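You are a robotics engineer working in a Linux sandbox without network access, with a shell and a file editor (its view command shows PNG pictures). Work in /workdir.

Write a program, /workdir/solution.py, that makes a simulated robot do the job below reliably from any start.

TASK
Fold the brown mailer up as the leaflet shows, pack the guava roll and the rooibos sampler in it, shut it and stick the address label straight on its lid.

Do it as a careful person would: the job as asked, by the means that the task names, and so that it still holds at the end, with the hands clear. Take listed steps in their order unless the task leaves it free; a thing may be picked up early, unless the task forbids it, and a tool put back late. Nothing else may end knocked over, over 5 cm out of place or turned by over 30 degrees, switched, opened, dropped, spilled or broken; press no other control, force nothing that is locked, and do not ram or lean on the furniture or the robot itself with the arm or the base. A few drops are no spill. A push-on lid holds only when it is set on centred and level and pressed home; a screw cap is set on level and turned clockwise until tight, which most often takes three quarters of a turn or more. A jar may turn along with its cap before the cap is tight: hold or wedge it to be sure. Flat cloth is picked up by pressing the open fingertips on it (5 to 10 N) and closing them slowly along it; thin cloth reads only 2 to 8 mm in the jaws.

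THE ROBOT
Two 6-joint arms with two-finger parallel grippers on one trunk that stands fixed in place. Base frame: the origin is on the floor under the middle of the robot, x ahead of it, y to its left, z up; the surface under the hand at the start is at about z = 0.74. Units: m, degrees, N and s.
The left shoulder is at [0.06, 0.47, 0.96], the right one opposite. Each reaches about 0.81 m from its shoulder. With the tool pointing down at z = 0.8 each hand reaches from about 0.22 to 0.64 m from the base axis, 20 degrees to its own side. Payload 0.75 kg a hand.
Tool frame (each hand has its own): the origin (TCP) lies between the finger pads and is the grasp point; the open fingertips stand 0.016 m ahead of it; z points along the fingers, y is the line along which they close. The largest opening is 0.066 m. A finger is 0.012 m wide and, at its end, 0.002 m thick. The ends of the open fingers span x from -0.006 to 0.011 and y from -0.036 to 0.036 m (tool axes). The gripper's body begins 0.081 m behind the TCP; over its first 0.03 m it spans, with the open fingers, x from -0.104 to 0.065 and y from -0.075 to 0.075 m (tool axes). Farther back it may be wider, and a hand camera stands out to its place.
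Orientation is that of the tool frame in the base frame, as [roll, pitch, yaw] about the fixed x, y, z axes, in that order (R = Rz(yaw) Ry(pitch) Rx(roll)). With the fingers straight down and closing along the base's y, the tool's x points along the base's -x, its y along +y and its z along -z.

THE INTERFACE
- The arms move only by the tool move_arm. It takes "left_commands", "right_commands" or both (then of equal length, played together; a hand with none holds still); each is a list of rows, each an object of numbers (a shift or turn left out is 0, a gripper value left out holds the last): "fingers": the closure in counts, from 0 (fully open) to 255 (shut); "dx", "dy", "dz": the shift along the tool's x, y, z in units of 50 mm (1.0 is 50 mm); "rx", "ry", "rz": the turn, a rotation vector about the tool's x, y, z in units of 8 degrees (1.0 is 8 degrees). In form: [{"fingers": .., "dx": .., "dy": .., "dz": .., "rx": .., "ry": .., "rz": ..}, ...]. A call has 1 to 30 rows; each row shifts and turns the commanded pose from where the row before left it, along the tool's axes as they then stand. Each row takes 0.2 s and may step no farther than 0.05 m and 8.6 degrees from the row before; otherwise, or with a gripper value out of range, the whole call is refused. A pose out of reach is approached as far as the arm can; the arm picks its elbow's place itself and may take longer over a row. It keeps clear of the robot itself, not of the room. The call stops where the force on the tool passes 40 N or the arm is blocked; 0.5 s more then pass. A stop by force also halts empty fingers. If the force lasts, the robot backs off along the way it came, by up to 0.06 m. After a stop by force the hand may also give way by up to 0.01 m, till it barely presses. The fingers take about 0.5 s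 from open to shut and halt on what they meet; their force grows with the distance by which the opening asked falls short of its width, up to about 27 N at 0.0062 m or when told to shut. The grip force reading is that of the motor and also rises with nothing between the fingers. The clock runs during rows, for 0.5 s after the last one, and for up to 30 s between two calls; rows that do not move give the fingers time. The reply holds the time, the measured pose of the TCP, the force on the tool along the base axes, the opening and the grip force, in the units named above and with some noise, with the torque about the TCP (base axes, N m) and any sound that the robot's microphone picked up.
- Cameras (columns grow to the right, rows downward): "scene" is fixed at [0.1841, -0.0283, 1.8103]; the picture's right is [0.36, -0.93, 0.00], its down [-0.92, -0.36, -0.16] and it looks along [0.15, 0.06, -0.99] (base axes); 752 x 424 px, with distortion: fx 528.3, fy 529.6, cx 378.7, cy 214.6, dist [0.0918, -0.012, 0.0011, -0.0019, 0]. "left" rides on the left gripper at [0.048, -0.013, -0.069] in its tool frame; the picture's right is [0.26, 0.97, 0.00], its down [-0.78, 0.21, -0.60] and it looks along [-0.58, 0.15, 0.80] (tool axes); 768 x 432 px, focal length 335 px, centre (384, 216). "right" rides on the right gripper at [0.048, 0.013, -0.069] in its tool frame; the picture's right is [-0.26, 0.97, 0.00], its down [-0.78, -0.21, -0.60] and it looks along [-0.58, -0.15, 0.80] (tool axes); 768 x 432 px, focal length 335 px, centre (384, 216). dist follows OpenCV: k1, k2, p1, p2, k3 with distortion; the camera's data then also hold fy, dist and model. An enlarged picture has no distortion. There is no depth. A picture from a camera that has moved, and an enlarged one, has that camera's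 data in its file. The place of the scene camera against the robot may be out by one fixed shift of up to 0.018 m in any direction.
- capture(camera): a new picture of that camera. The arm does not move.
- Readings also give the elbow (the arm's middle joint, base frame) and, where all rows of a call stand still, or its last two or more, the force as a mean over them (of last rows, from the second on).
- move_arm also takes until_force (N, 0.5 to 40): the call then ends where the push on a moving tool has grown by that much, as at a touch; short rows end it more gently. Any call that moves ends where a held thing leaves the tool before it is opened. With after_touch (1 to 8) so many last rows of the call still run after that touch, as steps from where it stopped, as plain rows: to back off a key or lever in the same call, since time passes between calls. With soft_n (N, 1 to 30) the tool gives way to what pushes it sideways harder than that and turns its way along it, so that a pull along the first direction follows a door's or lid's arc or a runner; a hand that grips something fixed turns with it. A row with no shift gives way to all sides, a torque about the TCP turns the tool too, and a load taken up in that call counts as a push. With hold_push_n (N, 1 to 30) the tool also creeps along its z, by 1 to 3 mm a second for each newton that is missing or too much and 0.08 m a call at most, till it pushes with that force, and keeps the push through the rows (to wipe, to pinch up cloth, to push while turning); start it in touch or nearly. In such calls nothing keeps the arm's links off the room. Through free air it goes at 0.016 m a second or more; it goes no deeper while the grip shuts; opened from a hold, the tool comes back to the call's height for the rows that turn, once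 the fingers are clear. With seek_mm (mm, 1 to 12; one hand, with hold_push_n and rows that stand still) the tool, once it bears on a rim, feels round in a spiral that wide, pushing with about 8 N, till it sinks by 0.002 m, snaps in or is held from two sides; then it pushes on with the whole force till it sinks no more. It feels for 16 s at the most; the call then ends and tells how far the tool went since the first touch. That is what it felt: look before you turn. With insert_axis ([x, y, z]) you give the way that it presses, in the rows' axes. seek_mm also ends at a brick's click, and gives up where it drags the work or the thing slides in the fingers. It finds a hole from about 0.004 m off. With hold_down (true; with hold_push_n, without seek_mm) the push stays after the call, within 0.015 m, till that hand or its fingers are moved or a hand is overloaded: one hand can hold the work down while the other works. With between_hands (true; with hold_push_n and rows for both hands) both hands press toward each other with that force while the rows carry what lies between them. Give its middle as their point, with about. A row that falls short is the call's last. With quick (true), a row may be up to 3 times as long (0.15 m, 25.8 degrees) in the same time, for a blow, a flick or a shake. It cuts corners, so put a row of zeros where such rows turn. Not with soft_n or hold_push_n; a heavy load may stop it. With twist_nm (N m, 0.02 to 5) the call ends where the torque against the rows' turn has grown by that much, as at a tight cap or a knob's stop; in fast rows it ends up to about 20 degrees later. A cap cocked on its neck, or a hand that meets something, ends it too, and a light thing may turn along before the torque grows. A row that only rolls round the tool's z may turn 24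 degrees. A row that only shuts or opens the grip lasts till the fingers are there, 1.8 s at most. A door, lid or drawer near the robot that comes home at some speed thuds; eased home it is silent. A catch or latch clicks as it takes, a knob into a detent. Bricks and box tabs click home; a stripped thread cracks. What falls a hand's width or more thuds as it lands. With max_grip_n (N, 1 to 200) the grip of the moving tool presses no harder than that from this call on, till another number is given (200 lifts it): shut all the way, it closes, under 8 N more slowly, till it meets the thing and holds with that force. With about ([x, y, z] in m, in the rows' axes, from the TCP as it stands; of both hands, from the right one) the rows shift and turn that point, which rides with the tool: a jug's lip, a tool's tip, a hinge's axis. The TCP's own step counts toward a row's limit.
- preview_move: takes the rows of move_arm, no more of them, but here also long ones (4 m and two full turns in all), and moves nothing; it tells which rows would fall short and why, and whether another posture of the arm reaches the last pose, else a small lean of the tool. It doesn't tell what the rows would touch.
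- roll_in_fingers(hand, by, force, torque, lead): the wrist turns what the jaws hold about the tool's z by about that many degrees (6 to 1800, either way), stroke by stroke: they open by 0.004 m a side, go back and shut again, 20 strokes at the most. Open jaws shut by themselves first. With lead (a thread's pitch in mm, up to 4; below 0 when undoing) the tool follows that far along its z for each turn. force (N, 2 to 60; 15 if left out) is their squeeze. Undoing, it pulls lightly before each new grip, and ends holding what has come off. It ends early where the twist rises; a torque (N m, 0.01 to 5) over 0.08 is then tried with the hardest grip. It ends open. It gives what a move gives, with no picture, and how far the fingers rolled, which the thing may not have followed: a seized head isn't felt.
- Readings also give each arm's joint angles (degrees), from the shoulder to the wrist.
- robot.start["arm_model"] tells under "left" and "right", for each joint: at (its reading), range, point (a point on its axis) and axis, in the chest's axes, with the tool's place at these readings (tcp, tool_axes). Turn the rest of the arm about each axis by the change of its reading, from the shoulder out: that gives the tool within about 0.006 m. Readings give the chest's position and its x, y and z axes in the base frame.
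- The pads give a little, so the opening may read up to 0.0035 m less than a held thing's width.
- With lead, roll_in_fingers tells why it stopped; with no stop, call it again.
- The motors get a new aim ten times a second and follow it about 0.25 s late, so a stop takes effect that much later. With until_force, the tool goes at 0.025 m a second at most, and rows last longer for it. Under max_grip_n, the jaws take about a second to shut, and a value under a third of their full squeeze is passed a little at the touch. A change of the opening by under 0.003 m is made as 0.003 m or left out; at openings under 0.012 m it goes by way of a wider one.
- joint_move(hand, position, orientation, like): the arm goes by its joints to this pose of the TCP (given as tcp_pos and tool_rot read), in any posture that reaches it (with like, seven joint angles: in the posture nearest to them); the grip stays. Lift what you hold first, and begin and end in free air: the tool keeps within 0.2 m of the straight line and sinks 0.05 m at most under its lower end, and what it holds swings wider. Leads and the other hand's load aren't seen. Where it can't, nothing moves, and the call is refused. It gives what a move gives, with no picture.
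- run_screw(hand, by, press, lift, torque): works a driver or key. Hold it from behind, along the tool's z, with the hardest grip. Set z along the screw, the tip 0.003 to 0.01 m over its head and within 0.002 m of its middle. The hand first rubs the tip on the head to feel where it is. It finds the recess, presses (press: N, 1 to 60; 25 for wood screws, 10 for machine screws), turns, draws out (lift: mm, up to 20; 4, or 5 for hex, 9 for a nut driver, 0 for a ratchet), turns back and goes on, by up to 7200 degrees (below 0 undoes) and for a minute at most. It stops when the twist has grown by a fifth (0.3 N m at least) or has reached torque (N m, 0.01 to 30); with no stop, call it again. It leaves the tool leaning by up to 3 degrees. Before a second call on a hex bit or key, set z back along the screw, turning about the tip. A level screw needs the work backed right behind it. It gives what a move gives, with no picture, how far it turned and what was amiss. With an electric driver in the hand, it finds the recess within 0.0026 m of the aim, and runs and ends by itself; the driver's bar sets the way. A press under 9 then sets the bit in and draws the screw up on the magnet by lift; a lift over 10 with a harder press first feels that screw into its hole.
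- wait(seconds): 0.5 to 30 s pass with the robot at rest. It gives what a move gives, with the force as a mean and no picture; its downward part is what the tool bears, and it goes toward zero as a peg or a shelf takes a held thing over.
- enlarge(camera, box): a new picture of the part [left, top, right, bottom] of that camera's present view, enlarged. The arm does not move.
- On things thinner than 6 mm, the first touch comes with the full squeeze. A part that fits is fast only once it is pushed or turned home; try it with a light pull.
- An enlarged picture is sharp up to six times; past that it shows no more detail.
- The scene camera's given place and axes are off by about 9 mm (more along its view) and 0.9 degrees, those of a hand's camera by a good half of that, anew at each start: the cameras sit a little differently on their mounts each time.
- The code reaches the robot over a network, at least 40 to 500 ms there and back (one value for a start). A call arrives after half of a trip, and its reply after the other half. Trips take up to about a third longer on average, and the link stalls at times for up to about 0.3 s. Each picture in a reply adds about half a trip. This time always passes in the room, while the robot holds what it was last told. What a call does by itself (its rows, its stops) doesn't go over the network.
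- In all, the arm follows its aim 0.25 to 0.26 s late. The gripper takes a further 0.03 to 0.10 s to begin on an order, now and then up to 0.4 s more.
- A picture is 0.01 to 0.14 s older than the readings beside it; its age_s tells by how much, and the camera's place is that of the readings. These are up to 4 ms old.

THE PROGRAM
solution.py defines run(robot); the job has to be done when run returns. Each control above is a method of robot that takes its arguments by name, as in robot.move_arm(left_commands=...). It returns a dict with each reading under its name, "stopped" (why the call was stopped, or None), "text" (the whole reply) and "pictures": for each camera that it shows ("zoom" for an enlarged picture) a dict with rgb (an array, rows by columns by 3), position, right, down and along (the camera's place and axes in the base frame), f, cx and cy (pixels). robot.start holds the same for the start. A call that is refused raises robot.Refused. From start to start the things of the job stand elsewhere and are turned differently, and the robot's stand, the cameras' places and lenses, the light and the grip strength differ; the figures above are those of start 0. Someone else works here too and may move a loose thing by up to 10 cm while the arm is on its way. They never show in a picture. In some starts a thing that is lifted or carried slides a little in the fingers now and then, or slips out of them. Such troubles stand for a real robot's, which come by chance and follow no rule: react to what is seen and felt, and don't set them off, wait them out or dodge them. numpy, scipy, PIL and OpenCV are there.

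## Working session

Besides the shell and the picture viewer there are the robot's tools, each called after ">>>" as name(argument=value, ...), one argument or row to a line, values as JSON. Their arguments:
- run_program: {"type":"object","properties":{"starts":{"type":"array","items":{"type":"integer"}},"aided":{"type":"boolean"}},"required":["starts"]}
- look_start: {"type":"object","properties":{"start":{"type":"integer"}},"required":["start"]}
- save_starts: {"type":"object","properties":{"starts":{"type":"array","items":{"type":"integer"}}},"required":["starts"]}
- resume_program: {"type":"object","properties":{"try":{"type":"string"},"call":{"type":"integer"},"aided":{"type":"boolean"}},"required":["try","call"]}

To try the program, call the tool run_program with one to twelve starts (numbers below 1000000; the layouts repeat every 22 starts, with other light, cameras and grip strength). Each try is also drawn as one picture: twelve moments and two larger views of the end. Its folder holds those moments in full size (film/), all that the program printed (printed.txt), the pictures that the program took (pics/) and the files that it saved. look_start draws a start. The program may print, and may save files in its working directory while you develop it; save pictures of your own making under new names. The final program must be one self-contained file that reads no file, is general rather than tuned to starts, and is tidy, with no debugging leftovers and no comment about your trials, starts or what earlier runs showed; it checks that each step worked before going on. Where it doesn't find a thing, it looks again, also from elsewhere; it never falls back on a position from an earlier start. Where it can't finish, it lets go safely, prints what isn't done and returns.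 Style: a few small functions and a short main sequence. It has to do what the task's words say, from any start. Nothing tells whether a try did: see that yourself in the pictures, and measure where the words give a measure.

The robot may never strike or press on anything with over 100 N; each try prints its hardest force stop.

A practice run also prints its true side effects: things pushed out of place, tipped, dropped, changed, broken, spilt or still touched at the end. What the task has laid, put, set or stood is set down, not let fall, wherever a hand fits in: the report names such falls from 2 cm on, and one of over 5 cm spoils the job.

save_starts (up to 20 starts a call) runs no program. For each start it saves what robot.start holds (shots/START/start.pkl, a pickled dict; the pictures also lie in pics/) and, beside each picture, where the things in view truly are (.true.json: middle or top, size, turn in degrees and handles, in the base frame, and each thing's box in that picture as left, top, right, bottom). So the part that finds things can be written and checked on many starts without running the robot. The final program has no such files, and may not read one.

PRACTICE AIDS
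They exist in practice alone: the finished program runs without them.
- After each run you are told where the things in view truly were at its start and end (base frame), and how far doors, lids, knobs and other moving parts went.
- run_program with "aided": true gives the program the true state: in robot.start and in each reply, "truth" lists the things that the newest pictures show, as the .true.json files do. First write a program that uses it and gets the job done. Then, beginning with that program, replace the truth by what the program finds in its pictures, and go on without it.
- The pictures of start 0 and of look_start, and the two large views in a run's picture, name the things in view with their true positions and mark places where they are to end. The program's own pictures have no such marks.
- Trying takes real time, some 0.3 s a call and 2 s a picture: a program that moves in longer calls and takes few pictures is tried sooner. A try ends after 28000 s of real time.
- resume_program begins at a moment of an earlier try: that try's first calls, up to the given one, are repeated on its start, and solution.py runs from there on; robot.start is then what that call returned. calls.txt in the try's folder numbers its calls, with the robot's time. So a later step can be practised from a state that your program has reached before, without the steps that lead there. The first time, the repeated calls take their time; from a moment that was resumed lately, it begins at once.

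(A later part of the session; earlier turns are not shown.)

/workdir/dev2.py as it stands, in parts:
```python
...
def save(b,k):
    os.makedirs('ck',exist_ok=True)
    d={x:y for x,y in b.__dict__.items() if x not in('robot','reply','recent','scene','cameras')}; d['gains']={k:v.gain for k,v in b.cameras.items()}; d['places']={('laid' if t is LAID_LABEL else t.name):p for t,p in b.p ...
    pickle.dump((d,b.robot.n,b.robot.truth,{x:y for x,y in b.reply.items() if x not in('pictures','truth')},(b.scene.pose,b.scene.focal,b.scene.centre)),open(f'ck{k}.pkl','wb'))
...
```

View /workdir/runs/097_start332/film.png

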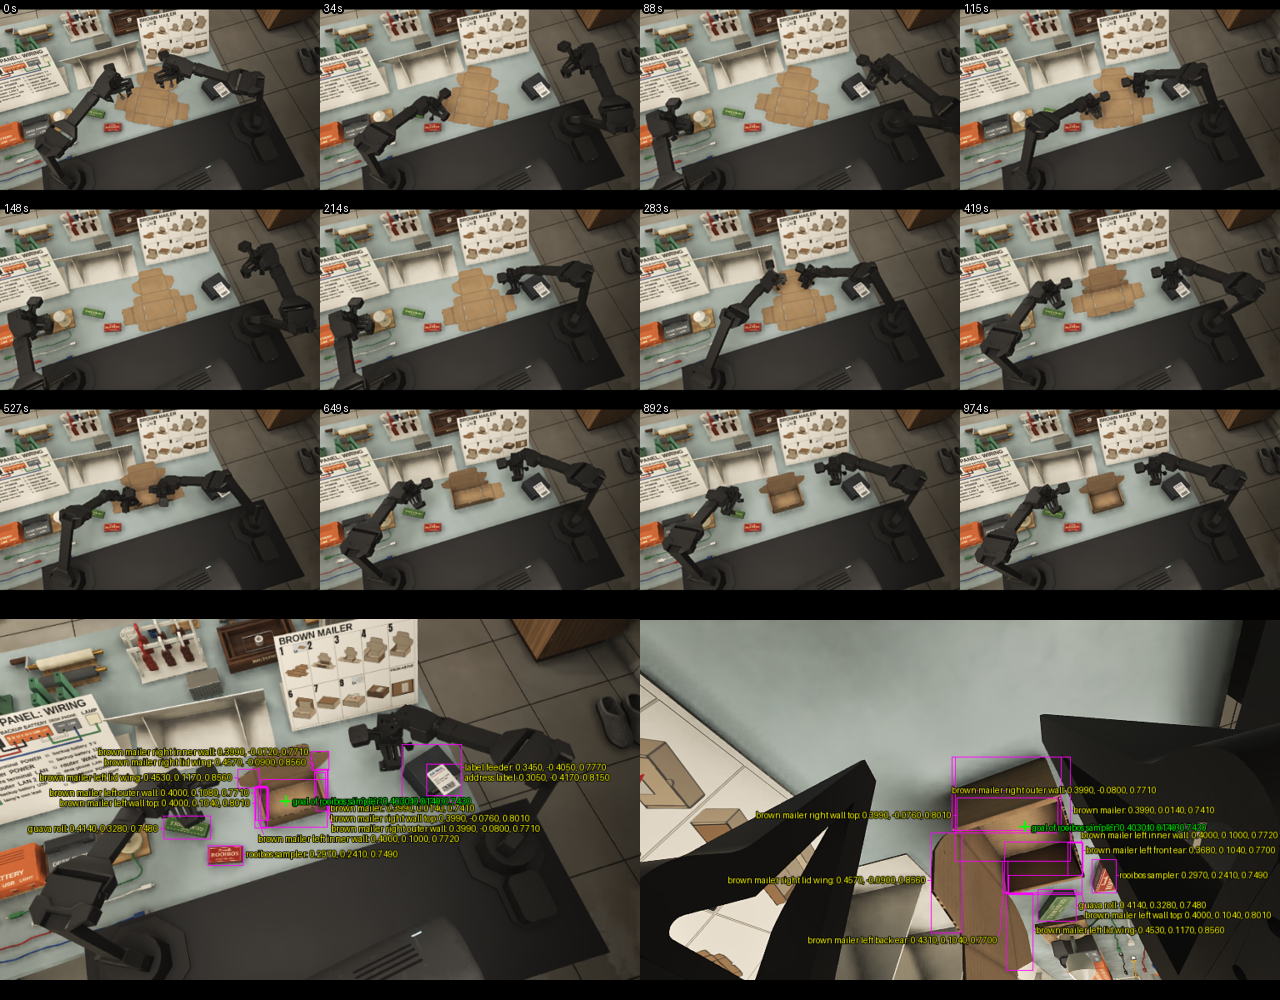

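```bash
cd /workdir && cat src/h_packing.py && tail -70 runs/097_start332/calls.txt | cut -c1-160 && ls runs/097_start332 runs/097_start332/pics | tail -40
```

```text
# ---------------------------------------------------------------- packing and shutting

GUAVA = Thing("guava roll", LEFT, [(green_looks, block(125, 40, 0, 17))], range(0, 180, 6))
ROOIBOS = Thing("rooibos sampler", LEFT, [(red_looks, block(95, 46, 0, 18))], range(0, 180, 6))
PACK_GRIP = tip_at(6 * Z, tool_axes(-Z, -X))


def shove_pack(b, thing, way):
    """Pushes a pack along the table by the vector `way`, with the hand leaning ahead of its shut fingers."""
    at, ahead, across = b.places[thing], unit(way), np.cross(Z, way)
    edge = at[:3, 3] - ahead / np.max(2 * np.abs(ahead @ at[:3, :2]) / thing.size) + 9 * Z
    R = tool_axes(-Z * cos(28) - ahead * sin(28), across * (across @ (b.arms[LEFT].shoulder - edge)))
    behind, after, clear = (tip_at(point, R) for point in (edge - 23 * ahead, edge + way - 15 * ahead,
                                                           edge + way - 25 * ahead))
    b.swing({LEFT: (pose(110 * Z) @ behind, 0)})
    b.land(LEFT, behind)
    b.move({LEFT: [after]}, stride=4, rest=1)
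    b.move({LEFT: [clear, pose(110 * Z) @ clear]})


def expect_pack(b, thing):
    b.expect_grip(LEFT, thing.size[1] - 7, thing.size[1] + 5, f"the {thing.name}")


def pack_slip(b, thing):
    """How far the pack in the hand is seen to sit off its middle, lengthwise."""
    held, views, (looks, solids) = b.where(LEFT) @ inverse(PACK_GRIP), [b.hand_view(LEFT)], thing.parts[0]
    near = search(views, thing.parts, held, (42, 42), [0], 6)
    x, _, seen = fit(views, looks, lambda x: placed(near @ pose(x[:3], spin(Z * x[3])), solids), (20, 20, 6, 8))
    return carry(inverse(held) @ near, x[:3])[0] if seen > 0.45 else 0


def pick_up(b, thing):
    """Takes a pack by its long sides, looking at it again on the way down."""
    at = b.find(thing)
    if at[0, 3] < BODY_FRONT + 75:
        way = unit(X + at[:3, 1] * at[0, 1])
        shove_pack(b, thing, way / way[0] * (BODY_FRONT + 92 - at[0, 3]))
        at = b.find(thing)
    camera_side = at[:3, 0] * np.sign(at[:3, 0] @ (b.arms[LEFT].shoulder - at[:3, 3]))

    def over(back, height):
        along = b.places[thing][:3, 0] * np.sign(b.places[thing][:3, 0] @ camera_side)
        return tip_at(b.places[thing][:3, 3] + back * along + height * Z, tool_axes(-Z, along))

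    for back, height in ((50, 120), (10, 45)):
        b.swing({LEFT: over(back, height)})
        b.expect_unmoved(thing)
    b.land(LEFT, over(0, 6))
    b.jaws(LEFT, 0, max_grip_n=6)
    expect_pack(b, thing)
    if abs(pack_slip(b, thing)) > 14:
        raise Trouble(f"the {thing.name} is not held by its middle")


def folding_clearance(thing, at):
    """How far a pack at this pose stays out of the room that the folding needs."""
    return min(clearance(thing.rim(at), flat_pose(x, y, -90), room) for x, y, _, room in (FLAT_STAGE, SIDE_STAGE[LEFT]))


def bare_place(b, thing):
    """A pose for a pack out of the way of the folding, where the table is seen to be bare round it and the fingers."""
    at, cell = b.places[thing], 5
    grid = np.moveaxis(np.mgrid[0:750:cell, 0:650:cell, 0:1], 0, -1)
    bare = np.all(np.abs(carry(inverse(at), grid)[..., :2]) < thing.size / 2 + 12, -1)
    for view in (b.hand_view(LEFT), b.scene_view(table_half(LEFT), 760, 540)):
        bare |= view.sample(table_looks, view.project(grid), 0) > 0.5
    space = cell * distance_transform_edt(bare)

    def merit(place):
        taken = np.vstack([thing.rim(place), carry(place, [-45 * Y, 45 * Y])])
        free = map_coordinates(space, taken.T / cell, order=1).min()
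        return min(folding_clearance(thing, place) + 10, free, 40) - apart(place, at) / 100

    return max((flat_pose(x, y, yaw_of(at) + turn)
                for x, y, turn in product(range(280, 561, 14), range(160, 441, 14), range(-60, 61, 30))
                if np.linalg.norm(vec(x, y) - b.arms[LEFT].shoulder[:2]) < 565), key=merit)


def lay_aside(b, thing):
    place = bare_place(b, thing)
    pick_up(b, thing)
    turn = spin(Z * wrap(yaw_of(place) - yaw_of(b.places[thing]), 180))
    down = tip_at(place[:3, 3] + 6 * Z, turn @ b.arms[LEFT].goal[:3, :3])
    b.lift(LEFT, 70)
    b.move({LEFT: [pose(70 * Z) @ down]})
    b.land(LEFT, down)
    b.jaws(LEFT, OPEN, max_grip_n=200)
    b.lift(LEFT, 90)
    if folding_clearance(thing, b.find(thing)) < min(folding_clearance(thing, place) - 10, 0):
        raise Trouble(f"the {thing.name} is still in the way")


def in_tray(thing, v, level, tilt):
    """The left hand, leaning clear of the lid, with a pack down at this level, above the tray, and beside it."""
    down = turned_about(vec(0, v - thing.size[1] / 2, level), X * tilt) @ pose((1.5, v, level)) @ PACK_GRIP
    return down, *(pose((u, front, 90 - level)) @ down for u, front in ((0, -30), (-130, -45)))


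def seen_in_tray(b, thing, v, level, tilt):
    _, above, beside = in_tray(thing, v, level, tilt)
    b.go({LEFT: (between(above, beside, 0.35), OPEN)}, stride=15)
    seen = b.spot(thing, b.box @ pose(level * Z), (42, 30), least=0.3)
    b.go({LEFT: beside})
    b.stand_by(LEFT)
    return seen


def set_down(b, thing, down):
    b.go({LEFT: [pose((0, -14, 45)) @ down, pose((0, -3, 12)) @ down]}, stride=15, rest=1)
    b.settle(LEFT)
    b.go({LEFT: down}, stride=4)
    expect_pack(b, thing)
    b.jaws(LEFT, thing.size[1] + 9, max_grip_n=200)
    b.go({LEFT: pose((0, -8, 25)) @ down}, stride=15)


def pack(b, thing, *berth):
    """Lays a pack in the tray, unless it was lost on the way there and has landed in it."""
    down, above, beside = in_tray(thing, *berth)
    if thing not in b.places:
        b.look()
        b.fly({LEFT: beside})
        if seen_in_tray(b, thing, *berth):
            return
    pick_up(b, thing)
    del b.places[thing]
    b.lift(LEFT, 90)
    b.move({LEFT: [tip_at(carry(b.box, (-250, -20, 96)), b.arms[LEFT].goal[:3, :3])]})
    b.look()
    b.fly({LEFT: beside})
    b.go({LEFT: above}, rest=1)
    set_down(b, thing, pose(-X * np.clip(pack_slip(b, thing), -25, 25)) @ down)
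    b.go({LEFT: above}, stride=15)
    if not seen_in_tray(b, thing, *berth):
        raise Trouble(f"the {thing.name} is not in the mailer")


def lid_frame(lid):
    """The lid's crease, with z along the lid when it has come so far forward from upright."""
    return pose((0, 56.6, 60.5), spin(X * lid))


def at_lid(side, u, front, gap, yaw=0, lid=0):
    """A hand reaching in from the side, its front finger so far before the lid."""
    dip = np.interp(u, (45, 70, 150), (10, 30, 40))
    R = spin(Z * side * yaw) @ tool_axes(-side * X * cos(dip) - Z * sin(dip), Z)
    return lid_frame(lid) @ tip_at((side * u, -front, 68), R, gap, -Y), gap


def square_place(b):
    """The nearest place for the mailer at which both hands can work on its lid."""
    x, least, most, _ = PACKING_STAGE
    return flat_pose(x, np.clip(b.box[1, 3], least, most), -90)


def hold_lid(b):
    """Pinches the lid from the left, and turns the mailer square by it."""
    b.fly({LEFT: at_lid(LEFT, 165, 14, 34)})
    b.go({LEFT: at_lid(LEFT, 49, 14, 28)}, stride=15)
    b.jaws(LEFT, 0)
    b.expect_grip(LEFT, 1, 12, "the lid")
    b.box = square_place(b)
    b.go({LEFT: at_lid(LEFT, 49, 0, 0)}, stride=8, swing=2)
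    b.look()


def fold_flap(b):
    """Folds the flap far down with the right hand, ahead by what the lid yields."""
    def behind(angle, ahead, azimuth):
        return tip_at(arc((0, 56.6, 170), Y, 90 + angle, 43, -ahead), inward(RIGHT, azimuth, 48))

    start, end = behind(-20, -4, -15), behind(85, -4, 0)
    b.fly({RIGHT: (pose((30, 15, 40)) @ start, 0)})
    b.go({RIGHT: start})
    sweep = [(0, 20, -15), (25, 24, -12), (50, 22, -6), (80, 19, 0), (110, 18, 10), (138, 16, 20)]
    b.go({RIGHT: [behind(*numbers) for numbers in sweep]}, stride=10)
    b.wait(8)
    b.go({RIGHT: [behind(120, -4, 10), end, pose((150, 0, 15)) @ end]})
    b.angles["flap"] = 80
    b.look(any_angle("flap"))
    if b.angles["flap"] < 68:
        raise Trouble("the flap is not folded")


def lid_yield(b, side):
    """How far one side of the lid is seen to have come forward from its place."""
    pushed = copy(b)
    pushed.look([{("wing", side): 25}])
    hinge = carry(inverse(b.box) @ pushed.box @ panel_poses(pushed.angles)["lid"], (side * 82.3, 184, 1))
    return np.clip(56.6 - hinge[1], 0, 18)


def pinch_wing_flat(b, side):
    """Sweeps a wing round with the front finger, ahead by what the lid yields, and pinches it against the lid."""
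    b.go({side: at_lid(side, 116, -18, 40, 15)})
    b.go({side: at_lid(side, 116, 22, 54, 15)}, stride=8)
    ahead = 3 + 1.3 * lid_yield(b, side)
    sweep = [(105, 27 + ahead, OPEN, 11), (91, 34 + 0.8 * ahead, OPEN, 8), (79, 36 + 0.4 * ahead, 62, 5), (62, 34, 44),
             (50, 19, 24), (47, 2, 0)]
    b.go({side: [at_lid(side, *numbers) for numbers in sweep]}, stride=6, rest=1)
    b.expect_grip(side, 4, 12, "the wing folded against the lid")
    b.angles["wing", side] = 172


def fold_lid_edges(b):
    """Folds the flap and both wings, and creases the lid's hinge while the wings are held."""
    b.angles.update({("wing", s): min(b.angles.get(("wing", s), 0), 102) for s in SIDES})
    b.look()
    hold_lid(b)
    if b.angles.get("flap", 0) < 68:
        fold_flap(b)
    b.fly({RIGHT: at_lid(RIGHT, 160, -18, 40, 15)})
    pinch_wing_flat(b, RIGHT)
    b.jaws(LEFT, 28)
    b.go({LEFT: [at_lid(LEFT, 150, 14, 28), at_lid(LEFT, 150, -18, 40, 15)]})
    b.look()
    pinch_wing_flat(b, LEFT)
    b.go({s: [at_lid(s, 47, 0, 0, lid=lid) for lid in (15, 30, 45, 58)] for s in SIDES}, swing=4)
    b.wait(14)
    b.go({s: at_lid(s, 47, 0, 0, lid=28) for s in SIDES}, swing=4)
    ease = [(52, 22, 30), (58, 40, 50), (66, 54, OPEN), (100, 54, OPEN), (150, 50, OPEN)]
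    b.go({s: [at_lid(s, *numbers, lid=28) for numbers in ease] for s in SIDES}, stride=10)
    b.angles.update({"lid": 30, ("wing", LEFT): 102, ("wing", RIGHT): 102})
    b.stand_by(*SIDES)


def lid_gap(b, side):
    """The height of the dark gap that a hand's camera sees between the lid and the side wall."""
    view, seam = b.hand_view(side), np.moveaxis(np.mgrid[0:1, -45:-14:2, 50:90], 0, -1)[0] + side * 83 * X
    shades = np.median(view.sample(brightness, view.project(carry(b.box, seam))), 0)
    return np.sum(shades < 0.6 * np.percentile(shades, 75))


def lid_is_flush(b):
    b.look([{"lid": angle} for angle in range(0, 91, 3)])
    if b.angles["lid"] + b.angles[BACK_WALL] < 162:
        raise Trouble("the lid's flap is not tucked in")
    return min(lid_gap(b, side) for side in SIDES) < 4


def press_lid(b):
    R = inward(RIGHT, 0, 50)
    b.fly({RIGHT: (tip_at((110, -35, 120), R), 0)})
    b.press(RIGHT, (60, -35, 61), R, 12)


def leave_lid(b):
    b.move({RIGHT: [pose(7 * Z) @ b.arms[RIGHT].goal]}, stride=0.5)
    b.lift(RIGHT, 40)
    b.stand_by(RIGHT)


def seat_lid(b):
    """Presses the lid down again, each time for longer, till it stays flush with the walls."""
    for seconds in (5, 15, 30):
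        if lid_is_flush(b):
            return
        press_lid(b)
        b.wait(seconds)
        leave_lid(b)
    if not lid_is_flush(b):
        raise Trouble("the lid does not stay shut")


def shut_lid(b):
    """Straddles the fold between lid and flap, steers the flap in behind the front wall and presses the lid home."""
    def astride(lid, lean, gap):
        R = spin(X * (lid + lean - 90)) @ inward(RIGHT, 0, 35)
        return tip_at(carry(lid_frame(lid), (15, 1.5, 59.5)), R, gap, Y), gap

    b.look()
    b.fly({RIGHT: moved(pose((100, 10, 30)), astride(22, 35, OPEN))})
    b.go({RIGHT: [moved(pose((0, 15, 25)), astride(22, 35, OPEN)), astride(22, 35, OPEN)]}, rest=1)
    b.settle(RIGHT)
    tuck = [(32, 30, OPEN), (48, 29, 62), (53, 35, 48), (56, 38, 39), (65, 38, 39), (74, 38, 39), (78, 14, OPEN),
            (84, 6, OPEN), (91, 0, OPEN)]
    b.guide({RIGHT: [astride(*numbers) for numbers in tuck]}, stride=5, swing=4)
    b.go({RIGHT: astride(91, 0, OPEN)}, push=-15 * Z, rest=2)
    b.angles["lid"] = 90
    b.lift(RIGHT, 50)
    b.stand_by(RIGHT)
    seat_lid(b)
433 878.4 s move_arm
434 879.3 s move_arm
435 880.2 s move_arm
436 881.1 s move_arm
437 882.0 s move_arm
438 882.9 s move_arm
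439 883.8 s move_arm
440 886.5 s move_arm
441 886.7 s enlarge
442 887.0 s capture
443 891.9 s move_arm
444 892.1 s capture
445 893.5 s move_arm
446 893.8 s capture
447 895.3 s move_arm
448 896.8 s move_arm
449 899.5 s move_arm
450 899.7 s capture
451 900.8 s move_arm
452 901.9 s move_arm
453 903.6 s move_arm
454 908.4 s move_arm
455 909.3 s move_arm
456 910.2 s move_arm
457 911.1 s move_arm
458 912.0 s move_arm
459 912.9 s move_arm
460 913.9 s move_arm
461 916.5 s move_arm
462 916.8 s enlarge
463 917.1 s capture
464 922.0 s move_arm
465 922.2 s capture
466 923.6 s move_arm
467 923.8 s capture
468 925.3 s move_arm
469 926.7 s move_arm
470 929.3 s move_arm
471 929.5 s capture
472 930.6 s move_arm
473 931.7 s move_arm
474 933.4 s move_arm
475 938.3 s move_arm
476 939.4 s move_arm
477 940.3 s move_arm
478 941.2 s move_arm
479 942.1 s move_arm
480 943.0 s move_arm
481 943.9 s move_arm
482 946.6 s move_arm
483 946.8 s enlarge
484 947.1 s capture
485 952.0 s move_arm
486 952.2 s capture
487 953.7 s move_arm
488 953.9 s capture
489 955.3 s move_arm
490 956.8 s move_arm
491 959.5 s move_arm
492 959.7 s capture
493 960.7 s move_arm
494 961.9 s move_arm
495 963.6 s move_arm
496 968.3 s move_arm
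497 969.2 s move_arm
498 970.1 s move_arm
499 971.0 s move_arm
500 971.9 s move_arm
501 972.8 s move_arm
502 973.7 s move_arm
467_zoom.json
467_zoom.png
468_left.json
468_left.png
470_left.json
470_left.png
472_left.json
472_left.png
476_left.json
476_left.png
488_zoom.json
488_zoom.png
489_left.json
489_left.png
492_left.json
492_left.png
494_left.json
494_left.png
498_left.json
498_left.png
510_zoom.json
510_zoom.png
511_left.json
511_left.png
513_left.json
513_left.png
515_left.json
515_left.png
519_left.json
519_left.png
532_zoom.json
532_zoom.png
533_left.json
533_left.png
535_left.json
535_left.png
537_left.json
537_left.png
541_left.json
541_left.png
```

```bash
cd /workdir && python -c "
from PIL import Image
d='runs/097_start332/pics/'
fs=['535_left','537_left','541_left','476_left']
im=Image.new('RGB',(1536,864))
for i,f in enumerate(fs): im.paste(Image.open(d+f+'.png').convert('RGB'),(768*(i%2),432*(i//2)))
im.save('v/m332.png')
" && cat src/d_seeing.py && ls v | head -80 && cat v/t_slip*.py 2>/dev/null | head -80
```

```text
# ---------------------------------------------------------------- seeing
# A "looks" function scores colours: about 1 on the thing, -1 on what lies round it, 0 on what may hide it.

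GREY = vec(158, 168, 163)  # the table's colour, once a camera is balanced


def ramp(value, low, high):
    return np.clip((value - low) / (high - low), 0, 1)


def brightness(r, g, b):
    return (r + g + b) / 3


def card_looks(r, g, b):
    brown = ((r - b) / (r + g + b + 30) - 0.06) / 0.09
    pack = np.maximum(ramp(r - g - 1.8 * (g - b), 5, 20), ramp(g - r, -4, 4))
    return np.minimum(brown, 1.5) * np.where(brown > 0, ramp(r, 35, 55) * (1 - pack), ramp(g, 70, 100))


def pack_looks(hue, level):
    """Scores a pack by its hue, with the print on it filled in."""
    score = np.minimum(np.clip(hue, -1, 1.5), (level - 20) / 10)
    return cv2.morphologyEx(score, cv2.MORPH_CLOSE, cv2.getStructuringElement(cv2.MORPH_ELLIPSE, (15, 15)))


def green_looks(r, g, b):
    return pack_looks(((g - np.maximum(r, b)) / (g + 20) - 0.1) / 0.1, g)


def red_looks(r, g, b):
    return pack_looks(((r - g - np.abs(g - b)) / (r + 20) - 0.15) / 0.2, r - 10)


def pale_looks(r, g, b):
    pale = (0.125 - (r - b) / (r + g + b + 30)) / 0.08
    return pale * np.where(pale > 0, ramp(g, 70, 100), ramp(r, 35, 55))


def white_looks(r, g, b):
    return (np.minimum(r, b) - 115) / 70


def dark_looks(r, g, b):
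    return (95 - (r + g) / 2) / 55


def table_looks(r, g, b):
    tint = np.maximum(np.abs(r / GREY[0] - g / GREY[1]), np.abs(b / GREY[2] - g / GREY[1])) * GREY[1] / (g + 1)
    return ramp(0.07 - tint, 0, 0.03) * ramp(g, 70, 90)


def balance(views):
    """Sets the colour gain of the camera that took these views, by the grey table and the brown card in them."""
    pixels = np.vstack([view.rgb[::6, ::6].reshape(-1, 3) for view in views]) + 1
    pixels = pixels[pixels[:, 1] > 0.4 * np.percentile(pixels[:, 1], 90)]
    tints = np.log(pixels[:, ::2] / pixels[:, 1:2])

    def like(tint):
        return np.abs(tints - tint).max(1) < 0.035

    table = max(tints[::len(tints) // 150 + 1], key=lambda tint: like(tint).sum() * like(tint + (0.27, -0.3)).sum())
    views[0].gain[:] = GREY / np.median(pixels[like(table)], 0)


class View:
    """A picture without distortion, its camera's colour gain, and where that camera stood."""

    def __init__(self, picture, gain):
        self.gain = gain
        self.rgb = cv2.GaussianBlur(np.asarray(picture["rgb"], np.float32), (0, 0), 0.7)
        axes = np.stack([picture[name] for name in ("right", "down", "along")], 1)
        self.pose = pose(np.array(picture["position"]) * 1000 - TABLE, Rotation.from_matrix(axes).as_matrix())
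        self.focal, self.centre = picture["f"], vec(picture["cx"], picture["cy"]) - 0.5
        self.scored = {}

    def project(self, points):
        q = carry(inverse(self.pose), points)
        return self.centre + self.focal * q[..., :2] / np.maximum(q[..., 2:], 1)

    def scale(self, points):
        """Pixels to the millimetre at these points."""
        return self.focal / np.maximum(carry(inverse(self.pose), points)[..., 2], 30)

    def scores(self, looks):
        if looks not in self.scored:
            self.scored[looks] = looks(*cv2.split(self.rgb * self.gain))
        return self.scored[looks]

    def sample(self, looks, pixels, order=1):
        return map_coordinates(self.scores(looks), [pixels[..., 1], pixels[..., 0]], order=order)

    def faces(self, solids):
        return [self.project(carry(T, np.c_[outline, np.full(len(outline), w)]))
                for T, outline, thickness in solids for w in (0, thickness)]

    def cover(self, solids, looks):
        """The area that these solids cover and that looks like them, less that which does not, in mm2."""
        mask = np.zeros(self.rgb.shape[:2], np.uint8)
        for face in self.faces(solids):
            cv2.fillPoly(mask, [np.round(face).astype(np.int32)], 1)
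        return np.sum(np.clip(self.scores(looks), -1, 1) * mask) / self.scale(solids[0][0][:3, 3]) ** 2


def inside(points, polygon):
    a, b = polygon, np.roll(polygon, -1, 0)
    x, y = points[:, :1], points[:, 1:]
    crossing = a[:, 0] + (b[:, 0] - a[:, 0]) * (y - a[:, 1]) / (b[:, 1] - a[:, 1] + 1e-9)
    return np.sum(((a[:, 1] > y) != (b[:, 1] > y)) & (x < crossing), 1) % 2 == 1


class Contour:
    """Points along the silhouette of some solids in a view, with their outward normals in the picture."""

    def __init__(self, view, solids, spacing):
        rows = []
        for index, (T, outline, thickness) in enumerate(solids):
            eye = carry(inverse(T), view.pose[:3, 3])
            for a, b in zip(outline, np.roll(outline, -1, 0)):
                count, along = int(np.linalg.norm(b - a) / spacing + 0.3), unit(b - a)
                out = vec(along[1], -along[0])
                w = thickness * ((eye[2] > 0) != ((eye[:2] - a) @ out > 0))
                rows += [(index, *(a + (b - a) * (k + 0.5) / count), w, *along, 0, *out, 0) for k in range(count)]
        rows = np.array(rows)
        self.index, self.local = rows[:, 0].astype(int), rows[:, 1:4]
        pixels = view.project(self.points(solids))
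        along, out = (view.project(self.points(solids, rows[:, k:k + 3])) - pixels for k in (4, 7))
        normals = along[:, ::-1] * [1, -1] / (np.linalg.norm(along, axis=1, keepdims=True) + 1e-9)
        normals *= np.sign(np.sum(normals * out, 1, keepdims=True))
        margin = normals * np.maximum(2, view.scale(self.points(solids)))[:, None]
        faces = view.faces(solids)
        within, near, beyond = (np.any([inside(pixels + k * margin, f) for f in faces], 0) for k in (-1.5, 1, 3))
        keep = within & ~near & ~beyond
        self.index, self.local, self.normals = self.index[keep], self.local[keep], normals[keep]
        self.view, self.targets, self.found = view, None, None

    def points(self, solids, offset=0):
        poses = np.array([T for T, _, _ in solids])[self.index]
        return np.einsum("nij,nj->ni", poses[:, :3, :3], self.local + offset) + poses[:, :3, 3]

    def snap(self, solids, looks, reach):
        """Finds the picture's edge within reach of each point."""
        points = self.points(solids)
        pixels, reach = self.view.project(points), np.clip(reach * self.view.scale(points), 2.5, 45)[:, None]
        steps = np.arange(-48, 48.1, 0.5)
        profile = self.view.sample(looks, pixels[:, None] + steps[:, None] * self.normals[:, None])
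        steps, fall = steps[6:-6], profile[:, 4:-8] - profile[:, 8:-4]
        fitting = (profile[:, :-12] > 0.25) & (profile[:, 12:] < -0.25) & (np.abs(steps) <= reach)
        merit = fall * fitting * (1 - 0.4 * np.abs(steps) / reach)
        peak = np.maximum(fall, 1e-3) ** 2 * (np.abs(steps - steps[merit.argmax(1), None]) <= 2)
        self.targets = pixels + self.normals * (peak @ steps / peak.sum(1) + 0.4)[:, None]
        self.found = merit.max(1, initial=0) > 0.3
        self.slack = reach[:, 0] / 4
        self.hidden = np.abs(profile[:, 6:-6][:, np.abs(steps) == 4]).min(1, initial=1) < 0.25

    def misses(self, solids):
        return np.sum((self.view.project(self.points(solids)) - self.targets) * self.normals, 1)

    def share_seen(self, solids):
        """How much of the silhouette is seen in its place; up to half of it may be hidden."""
        seen = self.found & (np.abs(self.misses(solids)) < 3 * self.slack)
        return seen.sum() / max(np.sum(seen | ~self.hidden), len(seen) / 2, 1)


def fit(views, looks, model, doubt, spacing=5, reaches=(14, 10, 6, 4, 2.5, 2)):
    """Fits model(x), some solids, to their silhouettes; doubt tells how far each x may lie from zero.

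    Returns x, its covariance and the largest share of a silhouette that was seen where the model puts it.
    """
    x, probes = np.zeros(len(doubt)), 0.01 * np.eye(len(doubt))
    prior = np.diag(1 / np.square(vec(*doubt)))
    for reach in reaches:
        contours = [Contour(view, model(x), spacing) for view in views]
        for contour in contours:
            contour.snap(model(x), looks, reach)
        for _ in range(3):
            solids, nudged = model(x), [model(x + probe) for probe in probes]
            knowledge, pull = prior.copy(), prior @ x
            for contour in contours:
                misses = contour.misses(solids)
                slopes = np.array([contour.misses(other) - misses for other in nudged]) / 0.01
                weights = contour.found / (1 + (misses / contour.slack) ** 2) / contour.slack ** 2 / 4
                knowledge += (slopes * weights) @ slopes.T
                pull += slopes @ (weights * misses)
            x -= np.linalg.solve(knowledge, pull)
    return x, np.linalg.inv(knowledge), max(contour.share_seen(model(x)) for contour in contours)


def refine(views, looks, solids, at):
    """The exact pose of solids that stand about at `at`, and the share of their silhouette that is seen there."""
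    x, _, seen = fit(views, looks, lambda x: placed(at @ flat_pose(*x), solids), (20, 20, 8))
    return at @ flat_pose(*x), seen


def search(views, parts, around, span, turns, step):
    """The pose on the table, within span of `around` and turned by one of turns, that suits the views best.

    Each part of the thing is given as its looks and its solids.
    """
    shifts = np.stack(np.meshgrid(*(np.arange(-s, s + 1, step) for s in span), 0), -1).reshape(-1, 1, 3)
    best = -np.inf, around
    for turn in turns:
        turned = around @ flat_pose(0, 0, turn)
        merit = np.zeros(len(shifts))
        for view, (looks, solids) in product(views, parts):
            contour = Contour(view, placed(turned, solids), 2 * step)
            points = contour.points(placed(turned, solids))
            pixels, out = view.project(points + shifts), contour.normals * step * view.scale(points)[:, None]
            within, beyond = (np.clip(view.sample(looks, pixels + k * out, 0), -0.6, 0.6) for k in (-1, 1))
            merit += np.sum(within - beyond + 2 * np.maximum(np.minimum(within, -beyond), 0), 1)
        if merit.max() > best[0]:
            best = merit.max(), pose(shifts[merit.argmax(), 0]) @ turned
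    return best[1]


def fit_mailer(views, near, angles, states):
    """The mailer's pose, its creases' angles and the share of it that is seen, if it is about in one of the states."""
    def cover(state):
        solids = placed(near, mailer_solids({**angles, **state}))
        return sum(view.cover(solids, card_looks) for view in views)

    def model(x):
        return near @ flat_pose(*x[:3]), {name: angle + change for (name, angle), change in zip(angles.items(), x[3:])}

    angles = {**angles, **max(states, key=cover, default={})}
    x, _, seen = fit(views, card_looks, lambda x: placed(model(x)[0], mailer_solids(model(x)[1])),
                     [10, 10, 4] + [8] * len(angles))
    return *model(x), seen
a.png
b.png
c1.py
c2.py
drift.py
edges.pkl
fing.pkl
guava_stats.py
hand.png
hand.py
jumps.py
l1.py
l2.py
l3.py
last.png
lay.py
lid_stats.py
lid_stats2.py
lid_stats3.py
lk.py
m0.png
m1.png
m2.png
m332.png
o.png
o1.py
o2.py
rubs.py
s_back.py
s_close.py
s_ears.py
s_front.py
s_label.py
s_pack.py
s_side.py
s_survey.py
side_stats.py
sight.pkl
state_at.py
t1.py
t10.py
t11.py
t12.py
t2.py
t3.py
t4.py
t5.py
t6.py
t7.py
t8.py
t9.py
t_bare.py
t_bw.py
t_cal.py
t_cal2.py
t_grip.py
t_held.py
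t_lab.py
t_pitch.py
t_rigid.py
t_seen.py
t_show.py
t_shut0.py
t_shut1.py
t_slip.py
t_span0.py
t_spot.py
t_spot2.py
t_top.py
wb.py
wb2.py
from lk import *
import os
rows=[]
for f in sorted(glob.glob('/workdir/runs/07[6-9]*/looks/*.pkl')+glob.glob('/workdir/runs/0[89]*/looks/*.pkl')):
    if int(f[-8:-4])<700: continue
    if pickle.load(open(f,'rb'))['kind']!='slip': continue
    d=loadf(f); views=d['views']; held=d['hands'][RIGHT][0]@inverse(label_grip(0,0,0,0)[0])
    m=lambda x: hanging_label(held @ flat_pose(*x[:3]), 5 + x[3])
    x,_,seen=fit(views,pale_looks,m,(8,8,8,4),3)
    t=d['truth']['address label']
    print(f[14:26],x,round(seen,2),carry(inverse(d['box']),np.array(t['centre'])*1000-TABLE),wrap(t['yaw']-yaw_of(d['box'])).round(1))
    if f[23:26] in sys.argv[1:]:
        rows.append(np.hstack([cv2.resize(draw(v,(m(x),(0,255,0)),(m(0*x),(255,0,0))),(640,360)) for v in views]))
        rows.append(np.hstack([cv2.resize(cv2.cvtColor((v.scores(pale_looks).clip(-1,1)*127+128).astype(np.uint8),cv2.COLOR_GRAY2BGR),(640,360)) for v in views]))
cv2.imwrite('/tmp/m.png',np.vstack(rows))
```

View /workdir/v/m332.png

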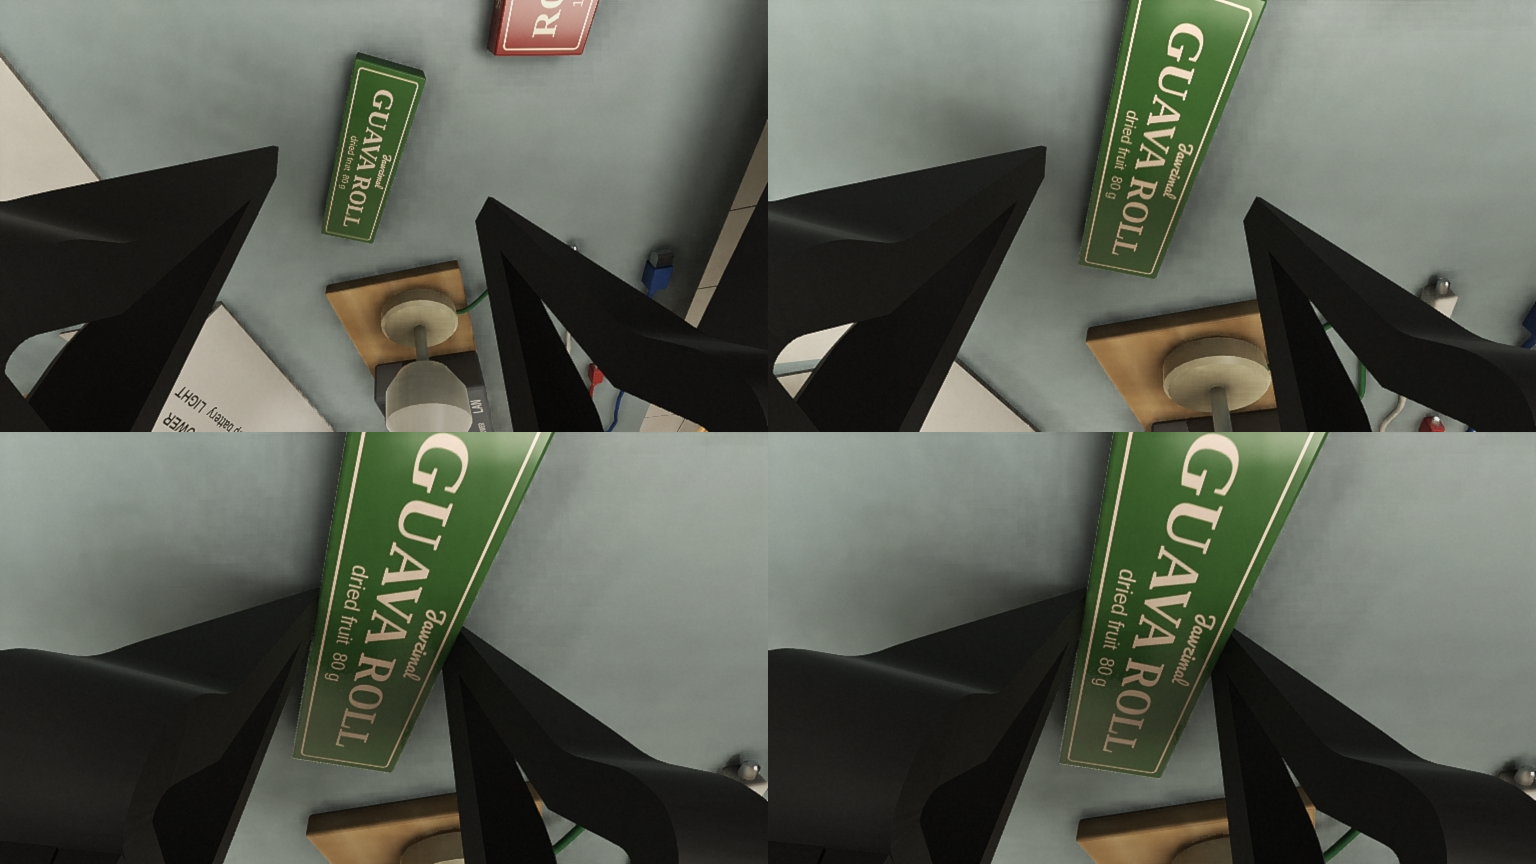

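```bash
cd /workdir && cat src/f_bench.py src/z_main.py
```

```text
# ---------------------------------------------------------------- the bench

def inward(side, azimuth, tilt):
    """Level jaws leaning in from one side of the mailer; a positive azimuth points toward its back."""
    return level_jaws(90 + side * (90 - azimuth), tilt)


def stance(side, u, v, w, azimuth, tilt, roll):
    return tip_at((side * u, v, w), inward(side, azimuth, tilt) @ spin(Z * side * roll))


AHEAD = flat_pose(330, 0, -90)
PARKED = (500, -60, 270, 70, 0, 0)
STANDBY = (255, -20, 160, 10, 10, 0)
LOOKOUTS = [(400, -90, 270, 55, 0, 0), (480, 20, 250, 0, 0, 0), (300, -60, 230, 100, 0, 0), (200, -20, 230, 30, 0, 0)]
FIRST_SURVEY = [(150, 40, 190, 0, 0, 0), (30, -40, 120, 0, 15, -90), (30, 60, 110, 2, 35, 90),
                (110, 80, 175, 0, 72, 180), (170, -10, 100, 20, 10, 0)]
SECOND_SURVEY = [(170, 120, 110, -15, 20, 0), (90, 130, 130, 0, 0, 68), (110, 120, 170, 0, 68, 170),
                 (50, 10, 140, 60, 35, 180), (60, 30, 90, 10, 10, -80), (200, 40, 70, 5, 25, 0)]


def table_half(side):
    return AHEAD @ pose((side * 260, 80, 0))


def clearance(points, at, room):
    """How far the points stay out of some rectangles (u, u, v, v) round a mailer at that pose."""
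    u, v, _ = carry(inverse(at), points).T
    return min(np.max([u0 - u, u - u1, v0 - v, v - v1], 0).min() for u0, u1, v0, v1 in room)


class Thing:
    """A loose thing: the hand on whose side it lies, its parts (looks, solids) and the turns it may have."""

    def __init__(self, name, side, parts, turns):
        self.name, self.side, self.parts, self.turns = name, side, parts, turns
        self.size = np.ptp(self.rim(np.eye(4)), 0)[:2]

    def rim(self, at):
        """Points round its footprint."""
        T, outline, _ = self.parts[-1][1][0]
        points = np.linspace(outline, np.roll(outline, 1, 0), 8).reshape(-1, 2)
        return carry(at @ T, np.c_[points, np.zeros(len(points))])


class Bench(Rig):
    """The arms and what is known of the things before them. Poses are in the mailer's frame unless one is given."""

    def __init__(self, robot):
        super().__init__(robot)
        self.cameras = {name: View(shot, np.ones(3, np.float32)) for name, shot in robot.start["pictures"].items()}
        self.scene = self.cameras["scene"]
        for side, arm in self.arms.items():
            arm.mount = arm.told_mount = inverse(self.read_pose(side)) @ self.cameras[arm.name].pose
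        self.box = AHEAD
        self.angles = {}
        self.places = {}
        self.sightings, self.blanks = [], []
        self.feeder_leeway = 50

    def go(self, ways, frame=None, **options):
        ways = {side: way if isinstance(way, list) else [way] for side, way in ways.items()}
        self.move({side: [self.in_world(end, frame) for end in way] for side, way in ways.items()}, **options)

    def guide(self, ways, frame=None, despite=Slip, **options):
        """Like go, but takes the way up again after a stop, as when jaws astride something lose touch with it."""
        for ends in zip(*ways.values()):
            for _ in range(3):
                with suppress(despite):
                    self.go(dict(zip(ways, ends)), frame, **options)
                    break

    def fly(self, ends, frame=None):
        self.swing({side: self.in_world(end, frame) for side, end in ends.items()})

    def in_world(self, end, frame):
        return moved(self.box if frame is None else frame, end)

    def press(self, side, point, R, force, gap=0):
        """Sets the fingertips gently on a point and leaves them pressing there; returns the push that this takes."""
        at, push = tip_at(point + Z, R), 0 * Z
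        self.go({side: [(pose(11 * Z - 35 * R[:, 2]) @ at, gap), pose(8 * Z) @ at]})
        self.settle(side, 3)
        self.go({side: at}, stride=3)
        for _ in range(5):
            lacking = force - self.read(side, "wrist_force")[2]
            if abs(lacking) < 3 and push.any():
                break
            push = push - Z * min(lacking, 12)
            self.go({side: at}, push=push)
        return push

    def rub_up(self, side, before, beyond, rising, inward):
        """Slides a finger pad along the table into a flap's edge and, pushing on, lifts that edge by friction."""
        self.go({side: pose(10 * Z) @ before}, rest=1)
        self.settle(side)
        self.go({side: pose(-2 * Z) @ before}, stride=4)
        self.go({side: pose(-2 * Z) @ beyond}, stride=6)
        off = carry(inverse(self.box) @ self.where(side), TIP) - carry(rising[0], TIP)
        self.go({side: [pose(off * (X + Y)) @ T for T in rising[1:]]}, stride=5, push=8 * self.box[:3, :3] @ inward)

    def land(self, side, T):
        """Lowers a hand slowly to this pose in the world."""
        self.move({side: [pose(19 * Z) @ T]}, stride=20, rest=1)
        self.settle(side)
        self.move({side: [T]}, stride=5)

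    def lift(self, side, height):
        self.move({side: [pose(Z * height) @ self.arms[side].goal]})

    def expect_grip(self, side, least, most, what):
        if not least < self.opening(side) < most:
            raise Trouble(f"the fingers do not have {what}")

    def stand_by(self, *sides):
        self.fly({side: (stance(side, *STANDBY), OPEN) for side in sides}, flat_pose(*self.box[:2, 3], -90))

    def let_go(self, side):
        """Eases off, frees whatever the hand holds and draws it back along its fingers, the farther the flatter."""
        arm, opening = self.arms[side], self.opening(side)
        holding = arm.gap < opening - 1
        self.move({side: [(arm.goal, max(arm.gap, opening - 6))]})
        if holding:
            self.jaws(side, min(OPEN, opening + 25), max_grip_n=200)
        if carry(arm.goal, TIP)[2] < 150:
            self.move({side: [arm.goal @ pose(-(130 + 55 * arm.goal[2, 2]) * Z)]}, stride=15)
        self.stand_by(side)

    def hand_view(self, side):
        arm = self.arms[side]
        view = View(self.robot.capture(camera=arm.name)["pictures"][arm.name], self.cameras[arm.name].gain)
        view.pose = self.where(side) @ arm.mount
        return view

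    def scene_view(self, at, length, width):
        """The scene camera's picture of so much of the table round `at`."""
        corners = self.scene.project(carry(at, vec(length, width, 200) / 2 * list(product((-1, 1), (-1, 1), (0, 1)))))
        size = vec(*self.scene.rgb.shape[1::-1])
        low = np.clip(corners.min(0), 0, size - 60)
        box = [int(edge) for edge in (*low, *np.clip(corners.max(0), low + 60, size))]
        view = View(self.robot.enlarge(camera="scene", box=box)["pictures"]["zoom"], self.scene.gain)
        view.pose = self.scene.pose
        return view

    def spot_blank(self):
        view = self.scene_view(AHEAD @ pose(95 * Y), 720, 560)
        balance([view])
        at = search([view], [(card_looks, BLANK)], AHEAD, (150, 250), range(-70, 71, 4), 10)
        at, seen = refine([view], card_looks, BLANK, at)
        if seen < 0.15:
            raise Trouble("the mailer is not to be seen")
        return view, at

    def survey(self, stances):
        """Calibrates arms and cameras on the flat blank, by looking at it from several sides."""
        self.fly({side: (stance(side, *PARKED), OPEN) for side in SIDES}, AHEAD)
        _, self.box = self.spot_blank()
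        shots = []
        for side in SIDES:
            for numbers in stances:
                self.fly({side: stance(side, *numbers)}, pose(Y * self.box[1, 3] / 3) @ AHEAD)
                shots.append((side, self.hand_view(side), self.arms[side].solve(self.read_pose(side))))
            balance([view for s, view, _ in shots if s == side])
            self.fly({side: stance(side, *PARKED)}, AHEAD)
        view, at = self.spot_blank()
        if apart(at, self.box) > 5:
            raise Trouble("the mailer has been moved")
        self.calibrate(shots)
        self.scene.pose = self.box @ sight_camera([view], card_looks, BLANK, at, (15, 0.8))[0]

    def calibrate(self, shots):
        self.blanks.append(self.box)
        for rough in (True, True, False):
            fresh = []
            for side, view, q in shots:
                view.pose, guesses = self.arms[side].true_pose(q) @ self.arms[side].mount, [self.blanks[-1]]
                if rough and not self.sightings:
                    guesses.append(search([view], [(card_looks, BLANK)], guesses[0], (70, 70), range(-12, 13, 3), 7))
                reaches = (14, 10, 6, 4, 2) if rough else (5, 3, 2, 1.5)
                *sighting, seen = max((sight_blank(view, near, reaches=reaches) for near in guesses), key=itemgetter(2))
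                if seen > (0.42 if rough else 0.15):
                    fresh.append((side, q, len(self.blanks) - 1, *sighting))
            self.blanks, misfits = adjust(self.arms, self.sightings + fresh, self.blanks)
            for side, arm in self.arms.items():
                arm.tip_rays = sight_fingers([view for s, view, _ in shots if s == side], arm.mount)
                arm.goal = self.where(side)
        if np.sum(misfits[len(self.sightings):] < 5) < len(shots) - 2:
            raise Trouble("the cameras do not agree on the mailer")
        self.sightings += fresh
        self.box = self.blanks[-1]

    def look(self, states=()):
        """Updates the mailer's pose and the angles of its creases; states are ways in which some of them may stand."""
        views = [self.hand_view(side) for side in SIDES] + [self.scene_view(self.box @ pose(50 * Y), 560, 460)]
        fits = []
        for span, turns in ((0, [0]), (24, range(-6, 7, 3)), (140, range(-40, 41, 4))):
            near = search(views, [(card_looks, mailer_solids(self.angles))], self.box, (span, span), turns, 6)
            box, angles, seen = fit_mailer(views, near, self.angles, states)
            as_expected = apart(box, self.box) < 8
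            fits.append((seen + 0.2 * as_expected, box, angles))
            if seen > 0.8 and (span or as_expected):
                break
        belief, box, angles = max(fits, key=itemgetter(0))
        if belief < 0.55:
            raise Trouble("the mailer is not to be made out")
        self.box, self.angles = box, angles

    def spot(self, thing, around, span, *more_views, least=0.45):
        """Tells whether the thing is seen within span of that pose, and notes its place if so."""
        views = [self.hand_view(thing.side), *more_views]
        at, seen = refine(views, *thing.parts[0], search(views, thing.parts, around, span, thing.turns, 6))
        if seen > least:
            self.places[thing] = at
        return seen > least

    def expect_unmoved(self, thing):
        before = self.places[thing]
        if not self.spot(thing, before, (30, 30)) or np.linalg.norm(self.places[thing][:3, 3] - before[:3, 3]) > 12:
            raise Trouble(f"the {thing.name} has been moved")

    def find(self, thing):
        """Looks for a thing all over its hand's side of the table, from one place after another."""
        half = table_half(thing.side)
        for numbers in LOOKOUTS:
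            self.fly({thing.side: (stance(thing.side, *numbers), OPEN)}, AHEAD)
            if self.spot(thing, half, (230, 350), self.scene_view(half, 760, 540)):
                return self.places[thing]
        raise Trouble(f"the {thing.name} is not to be seen")

    def clear_place(self, x, least, most, room):
        """A place for the mailer, at x and a y between the limits, where nothing lies in the room that it needs."""
        rims = np.vstack([thing.rim(at) for thing, at in self.places.items()])

        def merit(y):
            return min(clearance(rims, flat_pose(x, y, -90), room), 20) - abs(y - (least + most) / 2) / 20

        return flat_pose(x, max(range(least, most + 1, 5), key=merit), -90)

# ---------------------------------------------------------------- the job

def make_room(b):
    """Finds the loose things, and lays a pack aside where it is in the way of the folding."""
    b.find(LABEL)
    for thing in (GUAVA, ROOIBOS):
        if folding_clearance(thing, b.find(thing)) < 3:
            lay_aside(b, thing)


STEPS = [
    ("find the mailer", Bench.survey, FIRST_SURVEY),
    ("find the other things and make room", make_room),
    ("lay the mailer square", square_up),
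    ("measure the mailer", Bench.survey, SECOND_SURVEY),
    ("raise the back wall", raise_back_wall),
    ("raise the front wall", raise_front_wall),
    ("fold the left side", fold_side, LEFT),
    ("make room on the right", shift, SIDE_STAGE[RIGHT]),
    ("fold the right side", fold_side, RIGHT),
    ("set the tray between the hands", shift, PACKING_STAGE),
    ("pack the guava roll", pack, GUAVA, 9, 3, 19),
    ("pack the rooibos sampler", pack, ROOIBOS, 16, 20, 23),
    ("fold the flap and the wings", fold_lid_edges),
    ("shut the lid", shut_lid),
    ("stick the label on", stick_label),
]


def attempt(b, what, step, *details):
    """Tries a step up to five times, with the hands drawn clear after each failure."""
    for _ in range(5):
        try:
            step(b, *details)
            return True
        except (Trouble, b.robot.Refused) as trouble:
            print(f"Trying to {what}: {trouble}")
        for side in SIDES * 2:
            with suppress(Trouble, b.robot.Refused):
                b.let_go(side)
    return False


def run(robot):
    bench = Bench(robot)
    for done, step in enumerate(STEPS):
        if not attempt(bench, *step):
            print("Not done:", "; ".join(what for what, *_ in STEPS[done:]))
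            return
    print("The mailer is folded, packed, shut and labelled.")
```

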